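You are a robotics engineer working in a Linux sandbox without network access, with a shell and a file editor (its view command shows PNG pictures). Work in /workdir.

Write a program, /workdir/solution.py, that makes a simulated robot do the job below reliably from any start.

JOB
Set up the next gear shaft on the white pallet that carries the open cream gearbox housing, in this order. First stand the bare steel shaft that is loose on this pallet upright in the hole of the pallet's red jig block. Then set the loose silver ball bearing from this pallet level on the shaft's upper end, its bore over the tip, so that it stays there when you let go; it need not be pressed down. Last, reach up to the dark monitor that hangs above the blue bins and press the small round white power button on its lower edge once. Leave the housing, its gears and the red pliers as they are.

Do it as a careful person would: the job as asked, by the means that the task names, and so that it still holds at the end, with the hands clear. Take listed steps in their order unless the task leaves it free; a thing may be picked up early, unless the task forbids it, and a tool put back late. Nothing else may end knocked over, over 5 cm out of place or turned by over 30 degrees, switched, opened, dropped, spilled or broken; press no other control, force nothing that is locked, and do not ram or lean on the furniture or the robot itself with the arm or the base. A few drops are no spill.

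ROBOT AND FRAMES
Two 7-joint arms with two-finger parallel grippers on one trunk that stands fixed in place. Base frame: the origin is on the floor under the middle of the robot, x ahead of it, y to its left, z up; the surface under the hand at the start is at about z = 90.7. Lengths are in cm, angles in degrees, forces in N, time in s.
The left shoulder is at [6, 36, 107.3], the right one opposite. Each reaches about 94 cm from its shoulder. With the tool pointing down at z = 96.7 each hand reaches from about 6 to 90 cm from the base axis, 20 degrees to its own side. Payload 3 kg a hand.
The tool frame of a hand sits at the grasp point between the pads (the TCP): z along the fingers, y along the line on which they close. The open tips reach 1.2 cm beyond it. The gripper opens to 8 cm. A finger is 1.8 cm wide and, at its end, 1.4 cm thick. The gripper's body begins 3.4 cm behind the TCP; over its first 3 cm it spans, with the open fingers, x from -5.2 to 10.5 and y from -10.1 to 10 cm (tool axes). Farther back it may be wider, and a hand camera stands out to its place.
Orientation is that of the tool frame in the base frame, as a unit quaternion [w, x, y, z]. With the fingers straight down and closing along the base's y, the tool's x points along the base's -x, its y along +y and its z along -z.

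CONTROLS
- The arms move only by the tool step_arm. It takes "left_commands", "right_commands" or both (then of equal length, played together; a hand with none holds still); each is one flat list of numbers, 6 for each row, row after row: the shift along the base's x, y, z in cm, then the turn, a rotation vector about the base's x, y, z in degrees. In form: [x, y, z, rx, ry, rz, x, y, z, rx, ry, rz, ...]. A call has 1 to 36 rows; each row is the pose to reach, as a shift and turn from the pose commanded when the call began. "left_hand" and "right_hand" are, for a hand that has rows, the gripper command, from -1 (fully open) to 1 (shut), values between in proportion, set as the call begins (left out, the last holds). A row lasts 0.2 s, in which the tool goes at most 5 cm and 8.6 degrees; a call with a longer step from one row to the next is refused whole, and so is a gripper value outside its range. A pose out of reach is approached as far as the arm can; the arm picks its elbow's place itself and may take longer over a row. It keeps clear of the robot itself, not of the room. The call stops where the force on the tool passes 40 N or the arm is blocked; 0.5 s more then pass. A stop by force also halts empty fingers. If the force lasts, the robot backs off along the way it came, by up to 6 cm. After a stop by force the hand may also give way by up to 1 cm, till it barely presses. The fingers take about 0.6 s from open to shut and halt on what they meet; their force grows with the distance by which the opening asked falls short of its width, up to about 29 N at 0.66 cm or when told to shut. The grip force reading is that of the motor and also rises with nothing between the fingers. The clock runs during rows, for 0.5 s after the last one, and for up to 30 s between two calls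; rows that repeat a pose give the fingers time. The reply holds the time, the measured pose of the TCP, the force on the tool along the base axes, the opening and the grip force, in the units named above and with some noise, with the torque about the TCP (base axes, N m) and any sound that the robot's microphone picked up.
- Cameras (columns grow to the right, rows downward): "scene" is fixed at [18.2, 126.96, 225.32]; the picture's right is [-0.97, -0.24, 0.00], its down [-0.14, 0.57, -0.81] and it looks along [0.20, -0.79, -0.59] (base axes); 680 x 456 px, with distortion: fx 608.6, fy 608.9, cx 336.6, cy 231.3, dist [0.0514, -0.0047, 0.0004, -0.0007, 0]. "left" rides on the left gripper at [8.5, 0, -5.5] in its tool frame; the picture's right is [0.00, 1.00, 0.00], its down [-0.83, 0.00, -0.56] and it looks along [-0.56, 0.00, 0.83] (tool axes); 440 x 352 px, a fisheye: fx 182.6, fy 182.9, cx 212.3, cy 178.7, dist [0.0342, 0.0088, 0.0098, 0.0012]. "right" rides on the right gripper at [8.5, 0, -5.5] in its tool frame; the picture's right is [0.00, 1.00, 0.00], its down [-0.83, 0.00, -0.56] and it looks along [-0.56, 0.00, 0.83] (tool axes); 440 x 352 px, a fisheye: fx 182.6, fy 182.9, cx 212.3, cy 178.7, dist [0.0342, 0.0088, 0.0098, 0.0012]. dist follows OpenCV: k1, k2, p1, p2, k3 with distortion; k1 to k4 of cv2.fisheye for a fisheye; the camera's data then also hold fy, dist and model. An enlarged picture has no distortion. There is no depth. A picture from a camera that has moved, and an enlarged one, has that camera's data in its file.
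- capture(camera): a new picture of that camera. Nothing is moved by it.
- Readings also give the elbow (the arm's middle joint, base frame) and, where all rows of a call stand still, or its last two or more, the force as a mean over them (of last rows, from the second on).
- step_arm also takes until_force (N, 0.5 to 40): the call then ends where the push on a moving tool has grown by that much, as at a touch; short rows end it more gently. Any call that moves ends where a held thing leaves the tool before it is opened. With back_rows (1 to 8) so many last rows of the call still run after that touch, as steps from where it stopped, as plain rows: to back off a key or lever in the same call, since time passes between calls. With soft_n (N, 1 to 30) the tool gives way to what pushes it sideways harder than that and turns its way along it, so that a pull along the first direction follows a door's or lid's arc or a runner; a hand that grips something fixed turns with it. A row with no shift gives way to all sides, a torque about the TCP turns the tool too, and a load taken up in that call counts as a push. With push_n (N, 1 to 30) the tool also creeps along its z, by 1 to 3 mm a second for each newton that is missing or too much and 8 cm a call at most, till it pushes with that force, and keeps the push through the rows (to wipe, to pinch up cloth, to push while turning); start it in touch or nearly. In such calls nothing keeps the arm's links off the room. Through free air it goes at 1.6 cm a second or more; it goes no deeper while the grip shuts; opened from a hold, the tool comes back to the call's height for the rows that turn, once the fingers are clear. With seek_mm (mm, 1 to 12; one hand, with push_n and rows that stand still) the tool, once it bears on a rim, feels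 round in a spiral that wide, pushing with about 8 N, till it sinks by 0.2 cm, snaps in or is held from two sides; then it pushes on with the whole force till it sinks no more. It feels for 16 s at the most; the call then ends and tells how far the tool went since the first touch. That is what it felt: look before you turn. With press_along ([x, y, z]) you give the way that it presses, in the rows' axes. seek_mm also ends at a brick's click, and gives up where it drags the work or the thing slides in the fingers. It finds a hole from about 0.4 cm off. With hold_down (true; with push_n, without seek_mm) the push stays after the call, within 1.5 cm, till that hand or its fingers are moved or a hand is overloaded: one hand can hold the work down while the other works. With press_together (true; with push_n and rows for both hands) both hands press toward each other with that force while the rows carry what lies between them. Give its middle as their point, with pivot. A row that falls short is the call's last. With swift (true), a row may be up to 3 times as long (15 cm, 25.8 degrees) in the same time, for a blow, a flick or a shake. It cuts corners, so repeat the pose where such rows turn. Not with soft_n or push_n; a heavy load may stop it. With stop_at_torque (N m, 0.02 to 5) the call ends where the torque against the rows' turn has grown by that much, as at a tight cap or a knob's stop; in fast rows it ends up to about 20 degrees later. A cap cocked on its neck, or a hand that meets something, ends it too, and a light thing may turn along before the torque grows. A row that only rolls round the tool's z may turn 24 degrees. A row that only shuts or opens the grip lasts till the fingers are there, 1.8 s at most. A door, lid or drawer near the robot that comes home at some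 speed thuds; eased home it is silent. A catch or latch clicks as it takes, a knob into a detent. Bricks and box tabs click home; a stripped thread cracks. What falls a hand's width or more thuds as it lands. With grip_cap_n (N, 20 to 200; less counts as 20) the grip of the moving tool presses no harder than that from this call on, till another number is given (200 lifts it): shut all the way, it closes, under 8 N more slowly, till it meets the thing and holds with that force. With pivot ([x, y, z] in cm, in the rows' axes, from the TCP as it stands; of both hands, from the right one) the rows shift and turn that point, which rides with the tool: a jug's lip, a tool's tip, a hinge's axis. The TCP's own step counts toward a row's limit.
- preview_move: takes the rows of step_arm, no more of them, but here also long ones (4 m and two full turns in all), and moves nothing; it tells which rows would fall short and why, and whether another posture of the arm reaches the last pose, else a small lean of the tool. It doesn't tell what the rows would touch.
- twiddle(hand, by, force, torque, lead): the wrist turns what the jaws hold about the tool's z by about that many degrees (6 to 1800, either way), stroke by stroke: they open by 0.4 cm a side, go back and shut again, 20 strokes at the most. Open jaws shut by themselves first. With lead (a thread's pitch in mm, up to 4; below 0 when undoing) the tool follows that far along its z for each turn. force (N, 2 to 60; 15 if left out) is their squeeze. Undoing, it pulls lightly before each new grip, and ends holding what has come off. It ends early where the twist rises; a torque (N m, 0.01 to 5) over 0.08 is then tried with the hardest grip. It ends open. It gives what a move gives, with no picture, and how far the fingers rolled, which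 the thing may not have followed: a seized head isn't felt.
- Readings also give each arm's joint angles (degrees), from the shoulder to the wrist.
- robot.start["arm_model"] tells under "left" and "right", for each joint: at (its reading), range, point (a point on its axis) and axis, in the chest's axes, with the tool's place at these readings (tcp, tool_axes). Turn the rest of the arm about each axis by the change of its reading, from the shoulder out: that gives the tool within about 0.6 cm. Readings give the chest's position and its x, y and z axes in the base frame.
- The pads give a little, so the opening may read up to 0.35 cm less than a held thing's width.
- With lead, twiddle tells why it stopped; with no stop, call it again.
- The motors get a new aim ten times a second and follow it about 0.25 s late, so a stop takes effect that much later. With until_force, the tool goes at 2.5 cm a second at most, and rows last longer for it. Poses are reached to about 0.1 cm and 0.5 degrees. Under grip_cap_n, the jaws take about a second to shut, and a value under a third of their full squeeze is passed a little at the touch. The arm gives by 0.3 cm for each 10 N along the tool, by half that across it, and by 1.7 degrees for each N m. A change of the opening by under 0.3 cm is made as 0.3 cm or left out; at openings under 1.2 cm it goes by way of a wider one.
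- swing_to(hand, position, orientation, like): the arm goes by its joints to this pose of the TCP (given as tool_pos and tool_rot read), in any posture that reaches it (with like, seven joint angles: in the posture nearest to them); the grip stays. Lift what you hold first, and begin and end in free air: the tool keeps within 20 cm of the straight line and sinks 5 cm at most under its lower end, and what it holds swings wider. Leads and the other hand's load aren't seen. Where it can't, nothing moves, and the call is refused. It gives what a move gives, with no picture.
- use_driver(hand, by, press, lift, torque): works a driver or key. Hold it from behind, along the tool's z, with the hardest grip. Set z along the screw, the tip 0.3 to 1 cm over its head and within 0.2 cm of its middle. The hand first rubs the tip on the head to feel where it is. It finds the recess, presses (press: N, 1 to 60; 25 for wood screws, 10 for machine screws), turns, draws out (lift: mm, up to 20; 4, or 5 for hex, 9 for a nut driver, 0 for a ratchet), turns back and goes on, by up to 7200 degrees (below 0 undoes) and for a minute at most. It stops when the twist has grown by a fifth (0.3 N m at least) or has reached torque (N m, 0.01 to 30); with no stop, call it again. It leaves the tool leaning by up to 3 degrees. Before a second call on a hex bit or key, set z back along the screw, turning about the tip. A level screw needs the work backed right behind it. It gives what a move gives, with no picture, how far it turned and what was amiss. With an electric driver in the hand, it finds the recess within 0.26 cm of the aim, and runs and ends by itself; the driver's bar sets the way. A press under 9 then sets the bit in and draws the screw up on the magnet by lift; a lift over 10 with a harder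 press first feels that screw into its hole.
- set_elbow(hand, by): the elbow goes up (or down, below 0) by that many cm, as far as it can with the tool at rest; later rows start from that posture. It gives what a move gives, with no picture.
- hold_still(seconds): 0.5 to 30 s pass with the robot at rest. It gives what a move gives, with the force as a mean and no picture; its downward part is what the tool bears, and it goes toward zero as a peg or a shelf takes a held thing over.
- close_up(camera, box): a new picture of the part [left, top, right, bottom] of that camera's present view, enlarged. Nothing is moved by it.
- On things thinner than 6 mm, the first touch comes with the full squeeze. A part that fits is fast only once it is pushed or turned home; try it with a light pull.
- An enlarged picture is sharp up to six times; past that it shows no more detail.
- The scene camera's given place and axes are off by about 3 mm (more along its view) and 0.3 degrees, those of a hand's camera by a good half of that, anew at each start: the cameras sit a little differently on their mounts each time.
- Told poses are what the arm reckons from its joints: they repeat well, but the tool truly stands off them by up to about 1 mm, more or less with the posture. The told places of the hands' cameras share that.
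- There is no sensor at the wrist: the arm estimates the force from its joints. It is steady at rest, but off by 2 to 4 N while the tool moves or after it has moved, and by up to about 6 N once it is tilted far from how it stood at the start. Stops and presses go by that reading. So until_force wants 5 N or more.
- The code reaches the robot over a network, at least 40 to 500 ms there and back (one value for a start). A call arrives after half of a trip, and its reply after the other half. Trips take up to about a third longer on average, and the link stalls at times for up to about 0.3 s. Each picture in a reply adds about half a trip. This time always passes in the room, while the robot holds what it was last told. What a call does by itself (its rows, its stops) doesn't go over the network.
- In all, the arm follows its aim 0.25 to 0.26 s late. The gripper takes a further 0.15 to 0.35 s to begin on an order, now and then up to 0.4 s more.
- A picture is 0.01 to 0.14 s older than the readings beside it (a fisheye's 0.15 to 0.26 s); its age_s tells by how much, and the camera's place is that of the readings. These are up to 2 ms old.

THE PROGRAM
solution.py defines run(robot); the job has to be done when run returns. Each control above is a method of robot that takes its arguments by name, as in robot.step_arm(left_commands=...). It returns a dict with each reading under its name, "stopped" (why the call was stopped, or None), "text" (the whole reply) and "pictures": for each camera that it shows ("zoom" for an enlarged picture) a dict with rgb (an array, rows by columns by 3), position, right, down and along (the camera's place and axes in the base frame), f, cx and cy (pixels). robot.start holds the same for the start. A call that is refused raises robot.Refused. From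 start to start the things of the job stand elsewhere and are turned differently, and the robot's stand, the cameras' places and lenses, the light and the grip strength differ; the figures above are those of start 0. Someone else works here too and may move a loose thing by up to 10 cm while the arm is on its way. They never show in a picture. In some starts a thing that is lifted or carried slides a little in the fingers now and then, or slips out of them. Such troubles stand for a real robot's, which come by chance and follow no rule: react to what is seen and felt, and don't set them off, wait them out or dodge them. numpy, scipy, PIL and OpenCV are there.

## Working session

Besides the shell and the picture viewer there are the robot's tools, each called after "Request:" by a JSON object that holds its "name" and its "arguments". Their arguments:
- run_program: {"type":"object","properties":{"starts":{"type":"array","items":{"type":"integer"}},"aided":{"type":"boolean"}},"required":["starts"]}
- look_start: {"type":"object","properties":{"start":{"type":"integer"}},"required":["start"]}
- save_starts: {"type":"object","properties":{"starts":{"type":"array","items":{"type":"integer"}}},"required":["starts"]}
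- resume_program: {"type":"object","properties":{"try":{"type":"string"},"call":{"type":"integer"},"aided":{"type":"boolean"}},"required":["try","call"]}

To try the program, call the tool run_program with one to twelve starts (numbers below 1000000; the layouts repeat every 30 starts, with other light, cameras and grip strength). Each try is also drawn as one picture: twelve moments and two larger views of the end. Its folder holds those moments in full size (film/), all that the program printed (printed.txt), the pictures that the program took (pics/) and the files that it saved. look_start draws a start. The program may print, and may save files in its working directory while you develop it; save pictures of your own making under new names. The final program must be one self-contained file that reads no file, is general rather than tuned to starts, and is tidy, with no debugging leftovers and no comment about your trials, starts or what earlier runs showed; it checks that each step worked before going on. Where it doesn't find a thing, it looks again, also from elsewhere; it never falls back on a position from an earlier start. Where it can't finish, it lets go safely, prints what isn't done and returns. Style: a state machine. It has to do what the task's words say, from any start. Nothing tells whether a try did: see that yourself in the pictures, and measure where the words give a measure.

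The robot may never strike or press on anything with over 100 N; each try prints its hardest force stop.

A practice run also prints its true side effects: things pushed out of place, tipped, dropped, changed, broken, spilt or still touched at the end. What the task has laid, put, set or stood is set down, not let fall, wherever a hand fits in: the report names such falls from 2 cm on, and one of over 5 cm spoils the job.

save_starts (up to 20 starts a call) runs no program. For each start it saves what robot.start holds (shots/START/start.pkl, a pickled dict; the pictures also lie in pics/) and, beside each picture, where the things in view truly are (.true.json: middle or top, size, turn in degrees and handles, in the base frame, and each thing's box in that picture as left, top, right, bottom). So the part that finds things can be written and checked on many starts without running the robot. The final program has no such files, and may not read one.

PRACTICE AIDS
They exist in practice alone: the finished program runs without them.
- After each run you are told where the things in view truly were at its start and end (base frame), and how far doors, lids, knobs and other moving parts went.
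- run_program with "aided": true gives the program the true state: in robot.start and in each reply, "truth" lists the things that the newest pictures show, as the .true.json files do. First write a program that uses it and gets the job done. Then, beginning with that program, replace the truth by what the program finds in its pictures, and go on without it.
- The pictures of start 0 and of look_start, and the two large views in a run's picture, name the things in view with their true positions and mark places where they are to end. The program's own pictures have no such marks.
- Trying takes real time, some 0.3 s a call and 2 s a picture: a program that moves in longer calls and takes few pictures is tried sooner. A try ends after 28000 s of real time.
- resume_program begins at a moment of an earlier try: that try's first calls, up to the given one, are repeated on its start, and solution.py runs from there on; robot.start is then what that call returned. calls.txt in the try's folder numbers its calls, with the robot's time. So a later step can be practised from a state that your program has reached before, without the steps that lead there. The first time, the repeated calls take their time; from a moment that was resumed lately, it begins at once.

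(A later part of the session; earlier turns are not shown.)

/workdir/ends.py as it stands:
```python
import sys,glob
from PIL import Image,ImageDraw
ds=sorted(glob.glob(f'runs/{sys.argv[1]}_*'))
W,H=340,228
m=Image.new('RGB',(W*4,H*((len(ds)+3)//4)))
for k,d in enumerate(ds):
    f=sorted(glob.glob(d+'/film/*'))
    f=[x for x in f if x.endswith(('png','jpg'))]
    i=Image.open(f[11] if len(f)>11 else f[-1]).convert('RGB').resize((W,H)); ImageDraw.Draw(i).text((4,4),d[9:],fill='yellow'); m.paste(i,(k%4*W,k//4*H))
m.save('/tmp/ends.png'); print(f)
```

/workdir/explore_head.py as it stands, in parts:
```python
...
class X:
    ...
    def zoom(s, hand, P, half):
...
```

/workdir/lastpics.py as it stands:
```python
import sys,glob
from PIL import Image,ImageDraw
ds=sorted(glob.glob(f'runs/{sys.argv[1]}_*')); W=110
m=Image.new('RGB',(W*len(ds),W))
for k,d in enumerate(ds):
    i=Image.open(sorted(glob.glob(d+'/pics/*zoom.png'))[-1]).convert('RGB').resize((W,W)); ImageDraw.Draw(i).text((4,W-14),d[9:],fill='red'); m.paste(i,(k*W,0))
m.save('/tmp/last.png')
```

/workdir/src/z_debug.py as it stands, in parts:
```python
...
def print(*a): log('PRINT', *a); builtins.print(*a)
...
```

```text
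truly, at the start (base frame, cm): steel shaft middle [51.2, -20.9, 97.4], turned -14.0 degrees; near jig's hole top [60.4, -11.6, 92.8], turned -2.0 degrees; ball bearing middle [57.6, -0.6, 92.7], turned -130.0 degrees; mouth of the shaft's upper journal top [51.2, -20.9, 101.9], turned -14.0 degrees; monitor power button middle [77.0, -7.7, 146.6], slid to -0.0 (shut 0.0, open 0.2); thumb screw middle [61.5, 54.3, 100.8], turned 180.0 degrees; washer middle [86.7, -13.0, 124.4], turned -120.0 degrees; parts bin middle [91.9, -21.5, 129.4], turned 180.0 degrees; parts bin middle [94.4, -46.0, 129.4], turned -180.0 degrees; washer middle [86.6, -10.1, 124.4], turned -150.0 degrees; gearbox cover middle [61.5, 64.1, 102.9], turned 180.0 degrees; cross screwdriver middle [72.0, 38.0, 93.5], turned -172.0 degrees; 4 mm hex driver bit middle [84.4, 14.7, 108.2], turned -180.0 degrees; input shaft middle [39.9, -14.3, 99.8], turned to -0.0 degrees (shut 0.0, open 360.0); small gear assembly middle [39.5, -14.3, 99.8], turned -180.0 degrees; 5 mm hex driver bit middle [84.4, 13.1, 108.2], turned -180.0 degrees
truly, at the end (base frame, cm): steel shaft middle [60.4, -11.6, 98.2], turned -14.0 degrees; near jig's hole top [60.4, -11.6, 92.8], turned -2.0 degrees; ball bearing middle [60.4, -11.6, 103.4], turned -130.0 degrees; mouth of the shaft's upper journal top [60.4, -11.6, 102.7], turned -14.0 degrees; monitor power button middle [77.0, -7.7, 146.6], slid to -0.0 (shut 0.0, open 0.2); thumb screw middle [61.5, 54.3, 100.8], turned 180.0 degrees; input shaft middle [39.9, -14.3, 99.8], turned to 0.0 degrees (shut 0.0, open 360.0); small gear assembly middle [39.5, -14.3, 99.8], turned -180.0 degrees; track roller middle [31.0, -39.6, 88.0], turned to 0.0 degrees (shut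 0.0, open 360.0); track roller middle [31.0, -35.1, 88.0], turned to 0.0 degrees (shut 0.0, open 360.0); track roller middle [31.0, -44.2, 88.0], turned to 0.0 degrees (shut 0.0, open 360.0); track roller middle [31.0, -30.5, 88.0], turned to 0.0 degrees (shut 0.0, open 360.0); gearbox cover middle [61.5, 64.1, 102.9], turned 180.0 degrees; track roller middle [31.0, -48.7, 88.0], turned to 0.0 degrees (shut 0.0, open 360.0); large gear assembly middle [39.5, -7.7, 99.8], turned -180.0 degrees; output shaft middle [39.4, -7.7, 99.8], turned to 0.0 degrees (shut 0.0, open 360.0)
truly, parts that move: monitor power button slides from 0 (shut) to 2 (open) mm: -0 at the start, -0 to -0 on the way, -0 at the end; input shaft turns from 0 (shut) to 360 (open) degrees: -0 at the start, -0 to -0 on the way, 0 at the end; track roller turns from 0 (shut) to 360 (open) degrees: 0 at the start, 0 to 0 on the way, 0 at the end; track roller turns from 0 (shut) to 360 (open) degrees: 0 at the start, 0 to 0 on the way, 0 at the end; track roller turns from 0 (shut) to 360 (open) degrees: 0 at the start, 0 to 0 on the way, 0 at the end; track roller turns from 0 (shut) to 360 (open) degrees: 0 at the start, 0 to 0 on the way, 0 at the end; track roller turns from 0 (shut) to 360 (open) degrees: 0 at the start, 0 to 0 on the way, 0 at the end; output shaft turns from 0 (shut) to 360 (open) degrees: 0 at the start, 0 to 0 on the way, 0 at the end

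start 140: the program ran to its end; ended at 162 s after 86 calls; force stops 0; side effects: none; picture: runs/044_start140/film.png
truly, at the start (base frame, cm): steel shaft middle [55.1, -10.6, 97.4], turned 93.0 degrees; near jig's hole top [52.2, 3.9, 92.8], turned 180.0 degrees; ball bearing middle [57.7, 12.7, 92.7], turned 4.0 degrees; mouth of the shaft's upper journal top [55.1, -10.6, 101.9], turned 93.0 degrees; oil bottle middle [78.2, -22.2, 126.3], turned -180.0 degrees; parts bin middle [89.4, -36.0, 129.4], turned -180.0 degrees; 4 mm hex driver bit middle [79.4, 24.7, 108.2], turned -180.0 degrees; 5 mm hex driver bit middle [79.4, 23.1, 108.2], turned -180.0 degrees; parts bin middle [86.9, -11.5, 129.4], turned 180.0 degrees; parts bin middle [89.4, -39.0, 108.9], turned -180.0 degrees; thumb screw middle [56.5, 64.3, 100.8], turned 180.0 degrees; cross screwdriver middle [67.0, 48.0, 93.5], turned -172.0 degrees; press ram middle [92.5, 56.5, 121.4], slid to -0.0 (shut 0.0, open 6.1); track roller middle [58.6, -34.2, 88.0], turned to 0.0 degrees (shut 0.0, open 360.0); track roller middle [58.6, -38.7, 88.0], turned to 0.0 degrees (shut 0.0, open 360.0); track roller middle [58.6, -29.6, 88.0], turned to 0.0 degrees (shut 0.0, open 360.0)
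truly, at the end (base frame, cm): steel shaft middle [52.2, 3.9, 98.2], turned 93.0 degrees; near jig's hole top [52.2, 3.9, 92.8], turned 180.0 degrees; ball bearing middle [52.2, 3.9, 103.4], turned 1.0 degrees; mouth of the shaft's upper journal top [52.2, 3.9, 102.7], turned 93.0 degrees; monitor power button middle [72.0, 2.3, 146.6], slid to -0.0 (shut 0.0, open 0.2); gearbox cover middle [36.4, -66.8, 102.9], turned -180.0 degrees; thumb screw middle [56.5, 64.3, 100.8], turned 180.0 degrees; pliers handle middle [41.9, 17.0, 92.6], turned to 30.0 degrees (shut 0.0, open 38.0); track roller middle [58.6, -38.7, 88.0], turned to 0.0 degrees (shut 0.0, open 360.0); track roller middle [58.6, -34.2, 88.0], turned to 0.0 degrees (shut 0.0, open 360.0); track roller middle [58.6, -43.3, 88.0], turned to 0.0 degrees (shut 0.0, open 360.0); track roller middle [58.6, 29.5, 88.0], turned to 0.0 degrees (shut 0.0, open 360.0); track roller middle [58.6, -29.6, 88.0], turned to 0.0 degrees (shut 0.0, open 360.0); track roller middle [58.6, -47.8, 88.0], turned to 0.0 degrees (shut 0.0, open 360.0); track roller middle [26.0, -38.7, 88.0], turned to 0.0 degrees (shut 0.0, open 360.0); circlip pliers middle [40.7, 12.8, 92.6], turned -33.0 degrees
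truly, parts that move: press ram slides from 0 (shut) to 61 (open) mm: -0 at the start, -0 to -0 on the way, -0 at the end; track roller turns from 0 (shut) to 360 (open) degrees: 0 at the start, 0 to 0 on the way, 0 at the end; track roller turns from 0 (shut) to 360 (open) degrees: 0 at the start, 0 to 0 on the way, 0 at the end; track roller turns from 0 (shut) to 360 (open) degrees: 0 at the start, 0 to 0 on the way, 0 at the end; track roller turns from 0 (shut) to 360 (open) degrees: 0 at the start, 0 to 0 on the way, 0 at the end; track roller turns from 0 (shut) to 360 (open) degrees: 0 at the start, 0 to 0 on the way, 0 at the end; track roller turns from 0 (shut) to 360 (open) degrees: 0 at the start, 0 to 0 on the way, 0 at the end; track roller turns from 0 (shut) to 360 (open) degrees: 0 at the start, 0 to 0 on the way, 0 at the end

start 141: the program ran to its end; ended at 191 s after 100 calls; force stops 0; side effects: none; picture: runs/044_start141/film.png
truly, at the start (base frame, cm): steel shaft middle [66.1, -9.3, 97.4], turned 114.0 degrees; near jig's hole top [62.2, 3.9, 92.8], turned 180.0 degrees; ball bearing middle [67.3, 14.4, 92.7], turned -45.0 degrees; mouth of the shaft's upper journal top [66.1, -9.3, 101.9], turned 114.0 degrees; oil bottle cap middle [88.2, -22.2, 130.2], turned -180.0 degrees; oil bottle middle [88.2, -22.2, 126.3], turned -180.0 degrees; 5 mm hex driver bit middle [89.4, 23.1, 108.2], turned -180.0 degrees; green acknowledge button middle [93.4, 31.4, 111.1], slid to -0.0 (shut 0.0, open 0.3); thumb screw middle [66.5, 64.3, 100.8], turned 180.0 degrees; pliers handle middle [51.9, 17.0, 92.6], turned to 30.0 degrees (shut 0.0, open 38.0); gearbox cover middle [46.4, -66.8, 102.9], turned -180.0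 degrees; parts bin middle [99.4, -36.0, 129.4], turned -180.0 degrees; track roller middle [68.6, -34.2, 88.0], turned to 0.0 degrees (shut 0.0, open 360.0); track roller middle [68.6, -38.7, 88.0], turned to 0.0 degrees (shut 0.0, open 360.0); cross screwdriver middle [77.0, 48.0, 93.5], turned -172.0 degrees; track roller middle [68.6, -29.6, 88.0], turned to 0.0 degrees (shut 0.0, open 360.0)
truly, at the end (base frame, cm): steel shaft middle [62.1, 3.9, 98.2], turned 114.0 degrees; near jig's hole top [62.2, 3.9, 92.8], turned -180.0 degrees; ball bearing middle [62.1, 3.9, 103.4], turned -38.0 degrees; mouth of the shaft's upper journal top [62.1, 3.9, 102.7], turned 114.0 degrees; monitor power button middle [82.0, 2.3, 146.6], slid to -0.0 (shut 0.0, open 0.2); track roller middle [36.0, -38.7, 88.0], turned to 0.0 degrees (shut 0.0, open 360.0); gearbox cover middle [46.4, -66.8, 102.9], turned -180.0 degrees; track roller middle [36.0, -34.2, 88.0], turned to 0.0 degrees (shut 0.0, open 360.0); track roller middle [36.0, -43.3, 88.0], turned to 0.0 degrees (shut 0.0, open 360.0); track roller middle [36.0, 29.5, 88.0], turned to 0.0 degrees (shut 0.0, open 360.0); track roller middle [36.0, -29.6, 88.0], turned to 0.0 degrees (shut 0.0, open 360.0); track roller middle [36.0, -47.8, 88.0], turned to 0.0 degrees (shut 0.0, open 360.0); pliers handle middle [51.9, 17.0, 92.6], turned to 30.0 degrees (shut 0.0, open 38.0); track roller middle [36.0, 25.0, 88.0], turned to 0.0 degrees (shut 0.0, open 360.0); track roller middle [36.0, -25.1, 88.0], turned to 0.0 degrees (shut 0.0, open 360.0); track roller middle [36.0, -52.4, 88.0], turned to -0.0 degrees (shut 0.0, open 360.0)
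truly, parts that move: green acknowledge button slides from 0 (shut) to 3 (open) mm: -0 at the start, -0 to -0 on the way, -0 at the end; pliers handle turns from 0 (shut) to 38 (open) degrees: 30 at the start, 30 to 30 on the way, 30 at the end; track roller turns from 0 (shut) to 360 (open) degrees: 0 at the start, 0 to 0 on the way, 0 at the end; track roller turns from 0 (shut) to 360 (open) degrees: 0 at the start, 0 to 0 on the way, 0 at the end; track roller turns from 0 (shut) to 360 (open) degrees: 0 at the start, 0 to 0 on the way, 0 at the end; track roller turns from 0 (shut) to 360 (open) degrees: 0 at the start, 0 to 0 on the way, 0 at the end; track roller turns from 0 (shut) to 360 (open) degrees: 0 at the start, 0 to 0 on the way, 0 at the end; track roller turns from 0 (shut) to 360 (open) degrees: 0 at the start, 0 to 0 on the way, 0 at the end

start 142: the program ran to its end; ended at 192 s after 97 calls; force stops 0; side effects: none; picture: runs/044_start142/film.png
truly, at the start (base frame, cm): steel shaft middle [53.1, -11.3, 97.4], turned -140.0 degrees; near jig's hole top [58.8, 0.9, 92.8], turned 3.0 degrees; ball bearing middle [57.7, 14.0, 92.7], turned -69.0 degrees; mouth of the shaft's upper journal top [53.1, -11.3, 101.9], turned -140.0 degrees; oil bottle cap middle [83.2, -22.2, 130.2], turned -180.0 degrees; oil bottle middle [83.2, -22.2, 126.3], turned -180.0 degrees; parts bin middle [94.4, -36.0, 129.4], turned -180.0 degrees; nut middle [89.8, -12.5, 124.7], turned 142.0 degrees; thumb screw middle [61.5, 64.3, 100.8], turned 180.0 degrees; nut middle [89.8, -10.3, 124.7], turned 119.0 degrees; nut middle [92.0, -12.7, 124.7], turned 50.0 degrees; cross screwdriver middle [72.0, 48.0, 93.5], turned -172.0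 degrees; circlip middle [99.8, -33.6, 124.4], turned -110.0 degrees; circlip middle [99.7, -38.2, 124.4], turned 180.0 degrees; nut middle [89.5, -8.2, 124.7], turned 96.0 degrees; parts bin middle [91.9, -11.5, 129.4], turned 180.0 degrees
truly, at the end (base frame, cm): steel shaft middle [58.8, 0.9, 98.2], turned -139.0 degrees; near jig's hole top [58.8, 0.9, 92.8], turned 3.0 degrees; ball bearing middle [58.8, 0.9, 103.4], turned -69.0 degrees; mouth of the shaft's upper journal top [58.8, 0.9, 102.7], turned -139.0 degrees; monitor power button middle [77.0, 2.3, 146.6], slid to -0.0 (shut 0.0, open 0.2); gearbox cover middle [41.4, -66.8, 102.9], turned -180.0 degrees; pliers handle middle [46.9, 17.0, 92.6], turned to 30.0 degrees (shut 0.0, open 38.0); track roller middle [31.0, -38.7, 88.0], turned to 0.0 degrees (shut 0.0, open 360.0); track roller middle [31.0, -34.2, 88.0], turned to 0.0 degrees (shut 0.0, open 360.0); track roller middle [31.0, -43.3, 88.0], turned to 0.0 degrees (shut 0.0, open 360.0); track roller middle [31.0, 29.5, 88.0], turned to 0.0 degrees (shut 0.0, open 360.0); track roller middle [31.0, -29.6, 88.0], turned to 0.0 degrees (shut 0.0, open 360.0); track roller middle [31.0, -47.8, 88.0], turned to 0.0 degrees (shut 0.0, open 360.0); thumb screw middle [61.5, 64.3, 100.8], turned 180.0 degrees; circlip pliers middle [45.7, 12.8, 92.6], turned -33.0 degrees; track roller middle [31.0, -25.1, 88.0], turned to 0.0 degrees (shut 0.0, open 360.0)
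truly, parts that move: track roller turns from 0 (shut) to 360 (open) degrees: 0 at the start, 0 to 0 on the way, 0 at the end; track roller turns from 0 (shut) to 360 (open) degrees: 0 at the start, 0 to 0 on the way, 0 at the end; track roller turns from 0 (shut) to 360 (open) degrees: 0 at the start, 0 to 0 on the way, 0 at the end; track roller turns from 0 (shut) to 360 (open) degrees: 0 at the start, 0 to 0 on the way, 0 at the end; track roller turns from 0 (shut) to 360 (open) degrees: 0 at the start, 0 to 0 on the way, 0 at the end; track roller turns from 0 (shut) to 360 (open) degrees: 0 at the start, 0 to 0 on the way, 0 at the end; track roller turns from 0 (shut) to 360 (open) degrees: -0 at the start, -0 to -0 on the way, -0 at the end; track roller turns from 0 (shut) to 360 (open) degrees: 0 at the start, 0 to 0 on the way, 0 at the end

start 143: the program ran to its end; ended at 248 s after 114 calls; force stops 0; side effects: none; picture: runs/044_start143/film.png
truly, at the start (base frame, cm): steel shaft middle [52.5, -16.0, 97.4], turned -81.0 degrees; near jig's hole top [59.7, -4.1, 92.8], turned 79.0 degrees; ball bearing middle [62.3, 12.2, 92.7], turned -98.0 degrees; mouth of the shaft's upper journal top [52.5, -16.0, 101.9], turned -81.0 degrees; thumb screw middle [61.5, 59.3, 100.8], turned 180.0 degrees; parts bin middle [94.4, -41.0, 129.4], turned -180.0 degrees; parts bin middle [91.9, -16.5, 129.4], turned 180.0 degrees; cross screwdriver middle [72.0, 43.0, 93.5], turned -172.0 degrees; track roller middle [63.6, -34.6, 88.0], turned to 0.0 degrees (shut 0.0, open 360.0); track roller middle [63.6, -39.2, 88.0], turned to 0.0 degrees (shut 0.0, open 360.0); track roller middle [63.6, -30.1, 88.0], turned to 0.0 degrees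 (shut 0.0, open 360.0); gearbox cover middle [61.5, 69.1, 102.9], turned 180.0 degrees; track roller middle [63.6, -43.7, 88.0], turned to 0.0 degrees (shut 0.0, open 360.0); press ram middle [97.5, 51.5, 121.4], slid to -0.0 (shut 0.0, open 6.1); track roller middle [63.6, -25.5, 88.0], turned to 0.0 degrees (shut 0.0, open 360.0); input shaft middle [39.9, -9.3, 99.8], turned to -0.0 degrees (shut 0.0, open 360.0)
truly, at the end (base frame, cm): steel shaft middle [59.7, -4.1, 98.2], turned -81.0 degrees; near jig's hole top [59.7, -4.1, 92.8], turned 79.0 degrees; ball bearing middle [59.7, -4.1, 103.4], turned -97.0 degrees; mouth of the shaft's upper journal top [59.7, -4.1, 102.7], turned -81.0 degrees; monitor power button middle [77.0, -2.7, 146.6], slid to -0.0 (shut 0.0, open 0.2); thumb screw middle [61.5, 59.3, 100.8], turned 180.0 degrees; track roller middle [31.0, -39.2, 88.0], turned to 0.0 degrees (shut 0.0, open 360.0); track roller middle [31.0, -34.6, 88.0], turned to 0.0 degrees (shut 0.0, open 360.0); input shaft middle [39.9, -9.3, 99.8], turned to 0.0 degrees (shut 0.0, open 360.0); small gear assembly middle [39.5, -9.3, 99.8], turned 180.0 degrees; track roller middle [31.0, -43.7, 88.0], turned to 0.0 degrees (shut 0.0, open 360.0); track roller middle [31.0, -30.1, 88.0], turned to 0.0 degrees (shut 0.0, open 360.0); track roller middle [31.0, -48.3, 88.0], turned to 0.0 degrees (shut 0.0, open 360.0); track roller middle [31.0, -25.5, 88.0], turned to 0.0 degrees (shut 0.0, open 360.0); track roller middle [31.0, 24.5, 88.0], turned to 0.0 degrees (shut 0.0, open 360.0); gearbox cover middle [41.4, -71.8, 102.9], turned -180.0 degrees
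truly, parts that move: track roller turns from 0 (shut) to 360 (open) degrees: 0 at the start, 0 to 0 on the way, 0 at the end; track roller turns from 0 (shut) to 360 (open) degrees: 0 at the start, 0 to 0 on the way, 0 at the end; track roller turns from 0 (shut) to 360 (open) degrees: 0 at the start, 0 to 0 on the way, 0 at the end; track roller turns from 0 (shut) to 360 (open) degrees: 0 at the start, 0 to 0 on the way, 0 at the end; press ram slides from 0 (shut) to 61 (open) mm: -0 at the start, -0 to -0 on the way, -0 at the end; track roller turns from 0 (shut) to 360 (open) degrees: 0 at the start, 0 to 0 on the way, 0 at the end; input shaft turns from 0 (shut) to 360 (open) degrees: -0 at the start, -0 to -0 on the way, 0 at the end; track roller turns from 0 (shut) to 360 (open) degrees: 0 at the start, 0 to 0 on the way, 0 at the end
Setback: the bearing is no longer where it was seen.

start 144: the program ran to its end; ended at 203 s after 106 calls; force stops 0; side effects: none; picture: runs/044_start144/film.png
truly, at the start (base frame, cm): steel shaft middle [54.9, -11.6, 97.4], turned 171.0 degrees; near jig's hole top [57.0, -0.7, 92.8], turned -156.0 degrees; ball bearing middle [57.8, 13.9, 92.7], turned 74.0 degrees; mouth of the shaft's upper journal top [54.9, -11.6, 101.9], turned 171.0 degrees; oil bottle middle [83.2, -22.2, 126.3], turned -180.0 degrees; green acknowledge button middle [88.5, 31.4, 111.1], slid to -0.0 (shut 0.0, open 0.3); parts bin middle [94.4, -36.0, 129.4], turned -180.0 degrees; thumb screw middle [61.5, 64.3, 100.8], turned 180.0 degrees; cross screwdriver middle [72.0, 48.0, 93.5], turned -172.0 degrees; track roller middle [63.6, -34.2, 88.0], turned to 0.0 degrees (shut 0.0, open 360.0); parts bin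 middle [91.9, -11.5, 129.4], turned 180.0 degrees; track roller middle [63.6, -38.7, 88.0], turned to 0.0 degrees (shut 0.0, open 360.0); track roller middle [63.6, -29.6, 88.0], turned to 0.0 degrees (shut 0.0, open 360.0); track roller middle [63.6, 29.5, 88.0], turned to 0.0 degrees (shut 0.0, open 360.0); track roller middle [63.6, -43.3, 88.0], turned to 0.0 degrees (shut 0.0, open 360.0); pliers handle middle [46.9, 17.0, 92.6], turned to 30.0 degrees (shut 0.0, open 38.0)
truly, at the end (base frame, cm): steel shaft middle [57.0, -0.7, 98.2], turned 171.0 degrees; near jig's hole top [57.0, -0.7, 92.8], turned -156.0 degrees; ball bearing middle [57.0, -0.7, 103.4], turned 75.0 degrees; mouth of the shaft's upper journal top [57.0, -0.7, 102.7], turned 171.0 degrees; monitor power button middle [77.0, 2.3, 146.6], slid to -0.0 (shut 0.0, open 0.2); gearbox cover middle [41.4, -66.8, 102.9], turned -180.0 degrees; pliers handle middle [46.9, 17.0, 92.6], turned to 30.0 degrees (shut 0.0, open 38.0); track roller middle [31.0, -38.7, 88.0], turned to 0.0 degrees (shut 0.0, open 360.0); track roller middle [31.0, -34.2, 88.0], turned to 0.0 degrees (shut 0.0, open 360.0); track roller middle [31.0, -43.3, 88.0], turned to 0.0 degrees (shut 0.0, open 360.0); track roller middle [31.0, -29.6, 88.0], turned to 0.0 degrees (shut 0.0, open 360.0); track roller middle [31.0, 29.5, 88.0], turned to 0.0 degrees (shut 0.0, open 360.0); track roller middle [31.0, -47.8, 88.0], turned to 0.0 degrees (shut 0.0, open 360.0); thumb screw middle [61.5, 64.3, 100.8], turned 180.0 degrees; circlip pliers middle [45.7, 12.8, 92.6], turned -33.0 degrees; track roller middle [31.0, -25.1, 88.0], turned to 0.0 degrees (shut 0.0, open 360.0)
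truly, parts that move: green acknowledge button slides from 0 (shut) to 3 (open) mm: -0 at the start, -0 to -0 on the way, -0 at the end; track roller turns from 0 (shut) to 360 (open) degrees: 0 at the start, 0 to 0 on the way, 0 at the end; track roller turns from 0 (shut) to 360 (open) degrees: 0 at the start, 0 to 0 on the way, 0 at the end; track roller turns from 0 (shut) to 360 (open) degrees: 0 at the start, 0 to 0 on the way, 0 at the end; track roller turns from 0 (shut) to 360 (open) degrees: 0 at the start, 0 to 0 on the way, 0 at the end; track roller turns from 0 (shut) to 360 (open) degrees: 0 at the start, 0 to 0 on the way, 0 at the end; pliers handle turns from 0 (shut) to 38 (open) degrees: 30 at the start, 30 to 30 on the way, 30 at the end; track roller turns from 0 (shut) to 360 (open) degrees: 0 at the start, 0 to 0 on the way, 0 at the end
Setback: the bearing is no longer where it was seen.

start 145: the program ran to its end; ended at 166 s after 88 calls; force stops 0; side effects: none; picture: runs/044_start145/film.png
truly, at the start (base frame, cm): steel shaft middle [55.7, -11.5, 97.4], turned 98.0 degrees; near jig's hole top [54.3, -2.8, 92.8], turned 102.0 degrees; ball bearing middle [52.7, 13.2, 92.7], turned 3.0 degrees; mouth of the shaft's upper journal top [55.7, -11.5, 101.9], turned 98.0 degrees; oil bottle cap middle [78.2, -27.2, 130.2], turned -180.0 degrees; parts bin middle [89.4, -41.0, 129.4], turned -180.0 degrees; green acknowledge button middle [83.4, 26.4, 111.1], slid to -0.0 (shut 0.0, open 0.3); 4 mm hex driver bit middle [79.4, 19.7, 108.2], turned -180.0 degrees; parts bin middle [86.9, -16.5, 129.4], turned 180.0 degrees; 5 mm hex driver bit middle [79.4, 18.1, 108.2], turned -180.0 degrees; thumb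 screw middle [56.5, 59.3, 100.8], turned 180.0 degrees; press ram middle [92.5, 51.5, 121.4], slid to -0.0 (shut 0.0, open 6.1); cross screwdriver middle [67.0, 43.0, 93.5], turned -172.0 degrees; parts bin middle [89.4, -44.0, 108.9], turned -180.0 degrees; track roller middle [58.6, -34.6, 88.0], turned to 0.0 degrees (shut 0.0, open 360.0); track roller middle [58.6, -39.2, 88.0], turned to 0.0 degrees (shut 0.0, open 360.0)
truly, at the end (base frame, cm): steel shaft middle [54.3, -2.8, 98.2], turned 98.0 degrees; near jig's hole top [54.3, -2.8, 92.8], turned 102.0 degrees; ball bearing middle [54.3, -2.8, 103.4], turned 2.0 degrees; mouth of the shaft's upper journal top [54.3, -2.8, 102.7], turned 98.0 degrees; monitor power button middle [72.0, -2.7, 146.6], slid to -0.0 (shut 0.0, open 0.2); thumb screw middle [56.5, 59.3, 100.8], turned 180.0 degrees; track roller middle [58.6, -39.2, 88.0], turned to 0.0 degrees (shut 0.0, open 360.0); track roller middle [58.6, -34.6, 88.0], turned to 0.0 degrees (shut 0.0, open 360.0); oil bottle cap middle [78.2, -27.2, 130.2], turned -180.0 degrees; track roller middle [58.6, -43.7, 88.0], turned to 0.0 degrees (shut 0.0, open 360.0); input shaft middle [34.9, -9.3, 99.8], turned to 0.0 degrees (shut 0.0, open 360.0); small gear assembly middle [34.5, -9.3, 99.8], turned 180.0 degrees; track roller middle [58.6, -30.1, 88.0], turned to 0.0 degrees (shut 0.0, open 360.0); cross screwdriver middle [67.0, 43.0, 93.5], turned -172.0 degrees; track roller middle [26.0, -39.2, 88.0], turned to 0.0 degrees (shut 0.0, open 360.0); track roller middle [58.6, -48.3, 88.0], turned to 0.0 degrees (shut 0.0, open 360.0)
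truly, parts that move: green acknowledge button slides from 0 (shut) to 3 (open) mm: -0 at the start, -0 to -0 on the way, -0 at the end; press ram slides from 0 (shut) to 61 (open) mm: -0 at the start, -0 to -0 on the way, -0 at the end; track roller turns from 0 (shut) to 360 (open) degrees: 0 at the start, 0 to 0 on the way, 0 at the end; track roller turns from 0 (shut) to 360 (open) degrees: 0 at the start, 0 to 0 on the way, 0 at the end; track roller turns from 0 (shut) to 360 (open) degrees: 0 at the start, 0 to 0 on the way, 0 at the end; input shaft turns from 0 (shut) to 360 (open) degrees: -0 at the start, -0 to -0 on the way, 0 at the end; track roller turns from 0 (shut) to 360 (open) degrees: 0 at the start, 0 to 0 on the way, 0 at the end; track roller turns from 0 (shut) to 360 (open) degrees: 0 at the start, 0 to 0 on the way, 0 at the end

start 146: the program ran to its end; ended at 191 s after 98 calls; force stops 0; side effects: none; picture: runs/044_start146/film.png
truly, at the start (base frame, cm): steel shaft middle [55.2, -8.3, 97.4], turned -172.0 degrees; near jig's hole top [57.2, -1.1, 92.8], turned 180.0 degrees; ball bearing middle [61.4, 9.8, 92.7], turned -103.0 degrees; mouth of the shaft's upper journal top [55.2, -8.3, 101.9], turned -172.0 degrees; thumb screw middle [61.5, 59.3, 100.8], turned 180.0 degrees; green acknowledge button middle [88.5, 26.4, 111.1], slid to -0.0 (shut 0.0, open 0.3); parts bin middle [94.4, -41.0, 129.4], turned -180.0 degrees; 4 mm hex driver bit middle [84.4, 19.7, 108.2], turned -180.0 degrees; 5 mm hex driver bit middle [84.4, 18.1, 108.2], turned -180.0 degrees; parts bin middle [91.9, -16.5, 129.4], turned 180.0 degrees; washer middle [86.7, -8.0, 124.4], turned -120.0 degrees; cross screwdriver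 middle [72.0, 43.0, 93.5], turned -172.0 degrees; track roller middle [63.6, -34.6, 88.0], turned to 0.0 degrees (shut 0.0, open 360.0); track roller middle [63.6, -39.2, 88.0], turned to 0.0 degrees (shut 0.0, open 360.0); track roller middle [63.6, -30.1, 88.0], turned to 0.0 degrees (shut 0.0, open 360.0); gearbox cover middle [61.5, 69.1, 102.9], turned 180.0 degrees
truly, at the end (base frame, cm): steel shaft middle [57.2, -1.0, 98.2], turned -172.0 degrees; near jig's hole top [57.2, -1.0, 92.8], turned -180.0 degrees; ball bearing middle [57.2, -1.0, 103.4], turned -100.0 degrees; mouth of the shaft's upper journal top [57.2, -1.0, 102.7], turned -172.0 degrees; monitor power button middle [77.0, -2.7, 146.6], slid to -0.0 (shut 0.0, open 0.2); thumb screw middle [61.5, 59.3, 100.8], turned 180.0 degrees; track roller middle [31.0, -39.2, 88.0], turned to 0.0 degrees (shut 0.0, open 360.0); track roller middle [31.0, -34.6, 88.0], turned to 0.0 degrees (shut 0.0, open 360.0); input shaft middle [39.9, -9.3, 99.8], turned to -0.0 degrees (shut 0.0, open 360.0); small gear assembly middle [39.5, -9.3, 99.8], turned -180.0 degrees; track roller middle [31.0, -43.7, 88.0], turned to 0.0 degrees (shut 0.0, open 360.0); track roller middle [31.0, -30.1, 88.0], turned to 0.0 degrees (shut 0.0, open 360.0); track roller middle [31.0, -48.3, 88.0], turned to 0.0 degrees (shut 0.0, open 360.0); track roller middle [31.0, -25.5, 88.0], turned to 0.0 degrees (shut 0.0, open 360.0); track roller middle [31.0, 24.5, 88.0], turned to 0.0 degrees (shut 0.0, open 360.0); gearbox cover middle [41.4, -71.8, 102.9], turned -180.0 degrees
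truly, parts that move: green acknowledge button slides from 0 (shut) to 3 (open) mm: -0 at the start, -0 to -0 on the way, -0 at the end; track roller turns from 0 (shut) to 360 (open) degrees: 0 at the start, 0 to 0 on the way, 0 at the end; track roller turns from 0 (shut) to 360 (open) degrees: 0 at the start, 0 to 0 on the way, 0 at the end; track roller turns from 0 (shut) to 360 (open) degrees: 0 at the start, 0 to 0 on the way, 0 at the end; track roller turns from 0 (shut) to 360 (open) degrees: 0 at the start, 0 to 0 on the way, 0 at the end; track roller turns from 0 (shut) to 360 (open) degrees: 0 at the start, 0 to 0 on the way, 0 at the end; input shaft turns from 0 (shut) to 360 (open) degrees: -0 at the start, -0 to -0 on the way, -0 at the end; track roller turns from 0 (shut) to 360 (open) degrees: 0 at the start, 0 to 0 on the way, 0 at the end
Setback: the fingers met something on their way to the bearing.

start 147: the program ran to its end; ended at 170 s after 87 calls; force stops 0; side effects: none; picture: runs/044_start147/film.png
truly, at the start (base frame, cm): steel shaft middle [49.8, -11.3, 97.4], turned 2.0 degrees; near jig's hole top [61.5, -3.4, 92.8], turned 6.0 degrees; ball bearing middle [58.8, 9.2, 92.7], turned 130.0 degrees; mouth of the shaft's upper journal top [49.8, -11.3, 101.9], turned 2.0 degrees; monitor power button middle [77.0, -2.7, 146.6], slid to -0.0 (shut 0.0, open 0.2); oil bottle cap middle [83.2, -27.2, 130.2], turned -180.0 degrees; oil bottle middle [83.2, -27.2, 126.3], turned -180.0 degrees; nut middle [89.7, -20.0, 124.7], turned 165.0 degrees; thumb screw middle [61.5, 59.3, 100.8], turned 180.0 degrees; nut middle [89.8, -17.5, 124.7], turned 142.0 degrees; parts bin middle [94.4, -41.0, 129.4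], turned -180.0 degrees; nut middle [92.2, -20.1, 124.7], turned 73.0 degrees; nut middle [92.0, -17.7, 124.7], turned 50.0 degrees; parts bin middle [91.9, -16.5, 129.4], turned 180.0 degrees; nut middle [94.7, -19.9, 124.7], turned -19.0 degrees; cross screwdriver middle [72.0, 43.0, 93.5], turned -172.0 degrees
truly, at the end (base frame, cm): steel shaft middle [61.6, -3.4, 98.2], turned 3.0 degrees; near jig's hole top [61.5, -3.4, 92.8], turned 6.0 degrees; ball bearing middle [61.6, -3.4, 103.4], turned 130.0 degrees; mouth of the shaft's upper journal top [61.6, -3.4, 102.7], turned 3.0 degrees; monitor power button middle [77.0, -2.7, 146.6], slid to -0.0 (shut 0.0, open 0.2); thumb screw middle [61.5, 59.3, 100.8], turned 180.0 degrees; track roller middle [31.0, -39.2, 88.0], turned to 0.0 degrees (shut 0.0, open 360.0); track roller middle [31.0, -34.6, 88.0], turned to 0.0 degrees (shut 0.0, open 360.0); input shaft middle [39.9, -9.3, 99.8], turned to -0.0 degrees (shut 0.0, open 360.0); track roller middle [31.0, -43.7, 88.0], turned to 0.0 degrees (shut 0.0, open 360.0); small gear assembly middle [39.5, -9.3, 99.8], turned 180.0 degrees; track roller middle [31.0, -30.1, 88.0], turned to 0.0 degrees (shut 0.0, open 360.0); track roller middle [31.0, -48.3, 88.0], turned to 0.0 degrees (shut 0.0, open 360.0); track roller middle [31.0, -25.5, 88.0], turned to 0.0 degrees (shut 0.0, open 360.0); track roller middle [31.0, 24.5, 88.0], turned to 0.0 degrees (shut 0.0, open 360.0); gearbox cover middle [41.4, -71.8, 102.9], turned -180.0 degrees
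truly, parts that move: monitor power button slides from 0 (shut) to 2 (open) mm: -0 at the start, -0 to -0 on the way, -0 at the end; track roller turns from 0 (shut) to 360 (open) degrees: 0 at the start, 0 to 0 on the way, 0 at the end; track roller turns from 0 (shut) to 360 (open) degrees: 0 at the start, 0 to 0 on the way, 0 at the end; input shaft turns from 0 (shut) to 360 (open) degrees: -0 at the start, -0 to -0 on the way, -0 at the end; track roller turns from 0 (shut) to 360 (open) degrees: 0 at the start, 0 to 0 on the way, 0 at the end; track roller turns from 0 (shut) to 360 (open) degrees: 0 at the start, 0 to 0 on the way, 0 at the end; track roller turns from 0 (shut) to 360 (open) degrees: 0 at the start, 0 to 0 on the way, 0 at the end; track roller turns from 0 (shut) to 360 (open) degrees: 0 at the start, 0 to 0 on the way, 0 at the end
```

```bash
cd /workdir && cat > strip.py <<'P'
import sys,glob
from PIL import Image,ImageDraw
W=100; ds=['runs/'+a for a in sys.argv[1:]]; C=13
rows=[]
for d in ds:
    fs=sorted(glob.glob(d+'/pics/*zoom.png'))[5:-5]
    rows+=[fs[i:i+C] for i in range(0,len(fs),C)]
m=Image.new('RGB',(W*C,W*len(rows)))
for r,fs in enumerate(rows):
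    for k,f in enumerate(fs):
        i=Image.open(f).convert('RGB').resize((W,W)); ImageDraw.Draw(i).text((2,W-12),f[14:17]+':'+f.split('/')[-1][:3],fill='yellow'); m.paste(i,(k*W,r*W))
m.save('/tmp/strip.png')
P
python3 strip.py 043_start131 043_start134
```

```text
(no output)
```

View /tmp/strip.png

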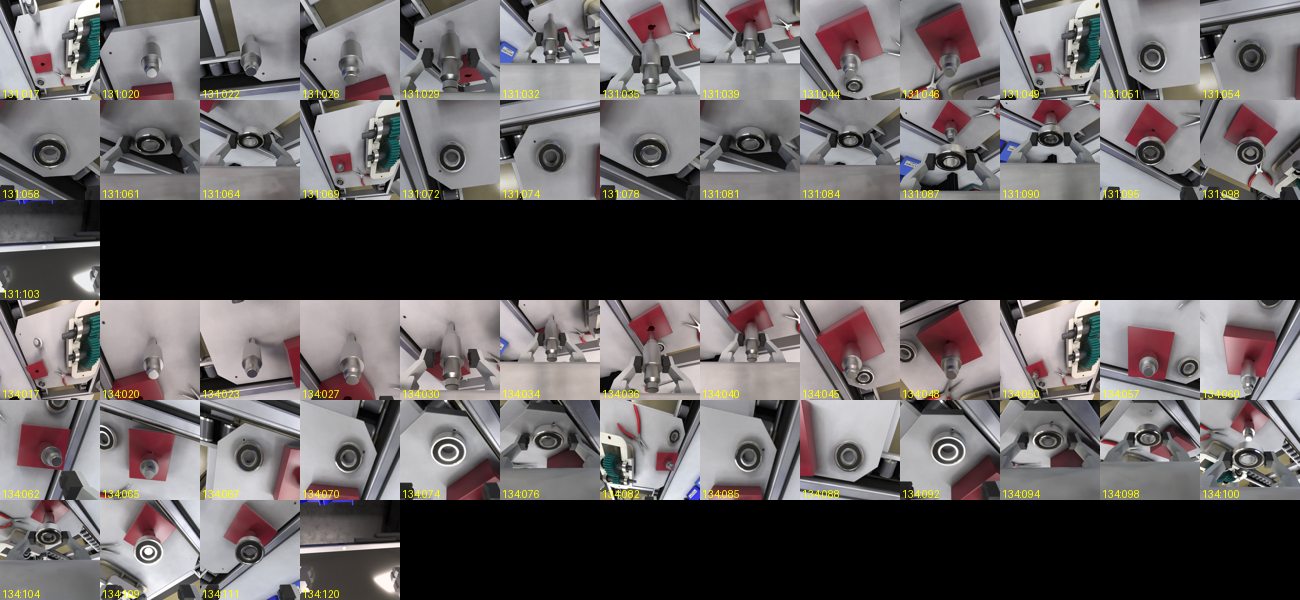

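```bash
cd /workdir; python3 lastpics.py 044; python3 ends.py 044 >/dev/null; python3 strip.py 044_start142 044_start146; python3 - <<'P'
import glob,re
for d in sorted(glob.glob('/workdir/runs/04[34]_*')):
    s=''.join('s' if 'step_arm' in l else 'L' if 'close_up' in l else 'w' for l in open(d+'/calls.txt') if l[0].isdigit())
    print(d[-3:],re.sub(r's+',lambda m:str(len(m.group())),s).replace('L',' '))
P
```

```text
124 3 1 1 1 1 1 1 1 2 1 2 1 2 3 1 1 4 1 1 1 1 1 2 1 2 1 2 3 1 6 1 1 1 1 6 5
125 3 1 1 1 1 1 1 1 2 1 2 1 2 3 1 1 4 1 1 1 1 1 2 1 2 1 2 3 1 6 1 1 1 1 6 5
126 3 1 1 1 1 1 1 5 1 1 1 1 1 4 1 1 1 1 2 1 2 1 2 3 1 1 4 1 2 1 2 1 2 3 1 6 1 1 1 1 6 5
127 3 1 1 1 1 1 1 1 3 1 2 5 1 1 3 1 2 5 1 1 3 1 2 5 1 1 3 1 2 1 2 3 1 1 4 1 1 1 1 1 2 1 2 1 2 3 1 6 1 1 1 1 6 5
128 3 1 1 1 1 1 1 1 2 1 2 1 2 3 1 1 1 1 3 1 2 1 2 3 1 3 1 1 1 1 6 5
129 3 1 1 1 1 1 1 1 2 1 2 1 2 3 1 1 1 1 2 2 1 1 2 1 2 1 2 3 1 3 1 1 1 1 6 5
130 3 1 1 1 1 1 1 1 3 1 2 1 2 3 1 1 1 1 2 1 2 1 2 3 1 3 1 1 1 1 6 5
131 3 1 1 1 1 1 1 1 2 1 2 1 2 3 1 1 1 1 2 1 2 3 1 1 2 1 2 1 2 3 1 3 1 1 1 1 6 5
132 3 1 1 1 1 1 1 1 2 1 2 1 2 3 1 1 1 1 2 1 2 1 2 3 1 3 1 1 1 1 6 5
133 3 1 1 1 1 1 1 1 2 1 2 1 2 3 1 1 1 1 2 1 2 1 2 3 1 3 1 1 1 1 6 5
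134 3 1 1 1 1 1 1 1 2 1 2 1 2 3 1 1 4 1 1 1 1 1 2 1 4 1 1 2 1 2 1 2 3 1 6 1 1 1 1 6 5
135 3 1 1 1 1 1 1 1 2 1 2 1 2 3 1 1 1 1 2 1 2 1 2 3 1 3 1 1 1 1 6 5
136 3 1 1 1 1 1 1 1 2 1 2 1 2 3 1 1 1 1 2 1 2 1 2 3 1 3 1 1 1 1 6 5
137 3 1 1 1 1 1 1 1 2 1 2 1 2 3 1 1 4 1 1 1 1 1 2 1 2 1 2 3 1 6 1 1 1 1 6 5
138 3 1 1 1 1 1 1 1 2 1 2 1 2 3 1 1 1 1 2 1 2 1 2 3 1 3 1 1 1 1 6 5
139 3 1 1 1 1 1 1 1 2 1 2 1 2 3 1 1 1 1 2 1 2 1 2 3 1 3 1 1 1 1 6 5
140 3 1 1 1 1 1 1 1 2 1 2 1 2 3 1 1 1 1 2 1 2 1 2 3 1 3 1 1 1 1 6 5
141 3 1 1 1 1 1 1 1 2 1 2 1 2 3 1 1 4 1 1 1 1 1 2 1 2 1 2 3 1 6 1 1 1 1 6 5
142 3 1 1 1 1 1 1 1 1 1 1 1 1 2 1 2 1 2 3 1 1 1 1 2 1 2 1 2 3 1 4 1 1 1 1 6 5
143 3 1 1 1 1 1 1 1 2 1 2 1 2 3 1 1 4 1 1 1 1 1 2 1 3 1 1 3 1 2 1 2 3 1 6 1 1 1 1 6 5
144 3 1 1 1 1 1 1 1 1 1 1 1 1 2 1 2 1 2 3 1 1 1 1 2 2 1 1 2 1 2 1 2 3 1 3 1 1 1 1 6 5
145 3 1 1 1 1 1 1 1 2 1 2 1 2 3 1 1 1 1 2 1 2 1 1 2 3 1 3 1 1 1 1 6 5
146 3 1 1 1 1 1 1 1 2 1 2 1 2 3 1 1 1 1 2 4 1 1 2 1 2 1 2 3 1 3 1 1 1 1 6 5
147 3 1 1 1 1 1 1 1 3 1 2 1 2 3 1 1 1 1 2 1 2 1 2 3 1 3 1 1 1 1 6 5
```

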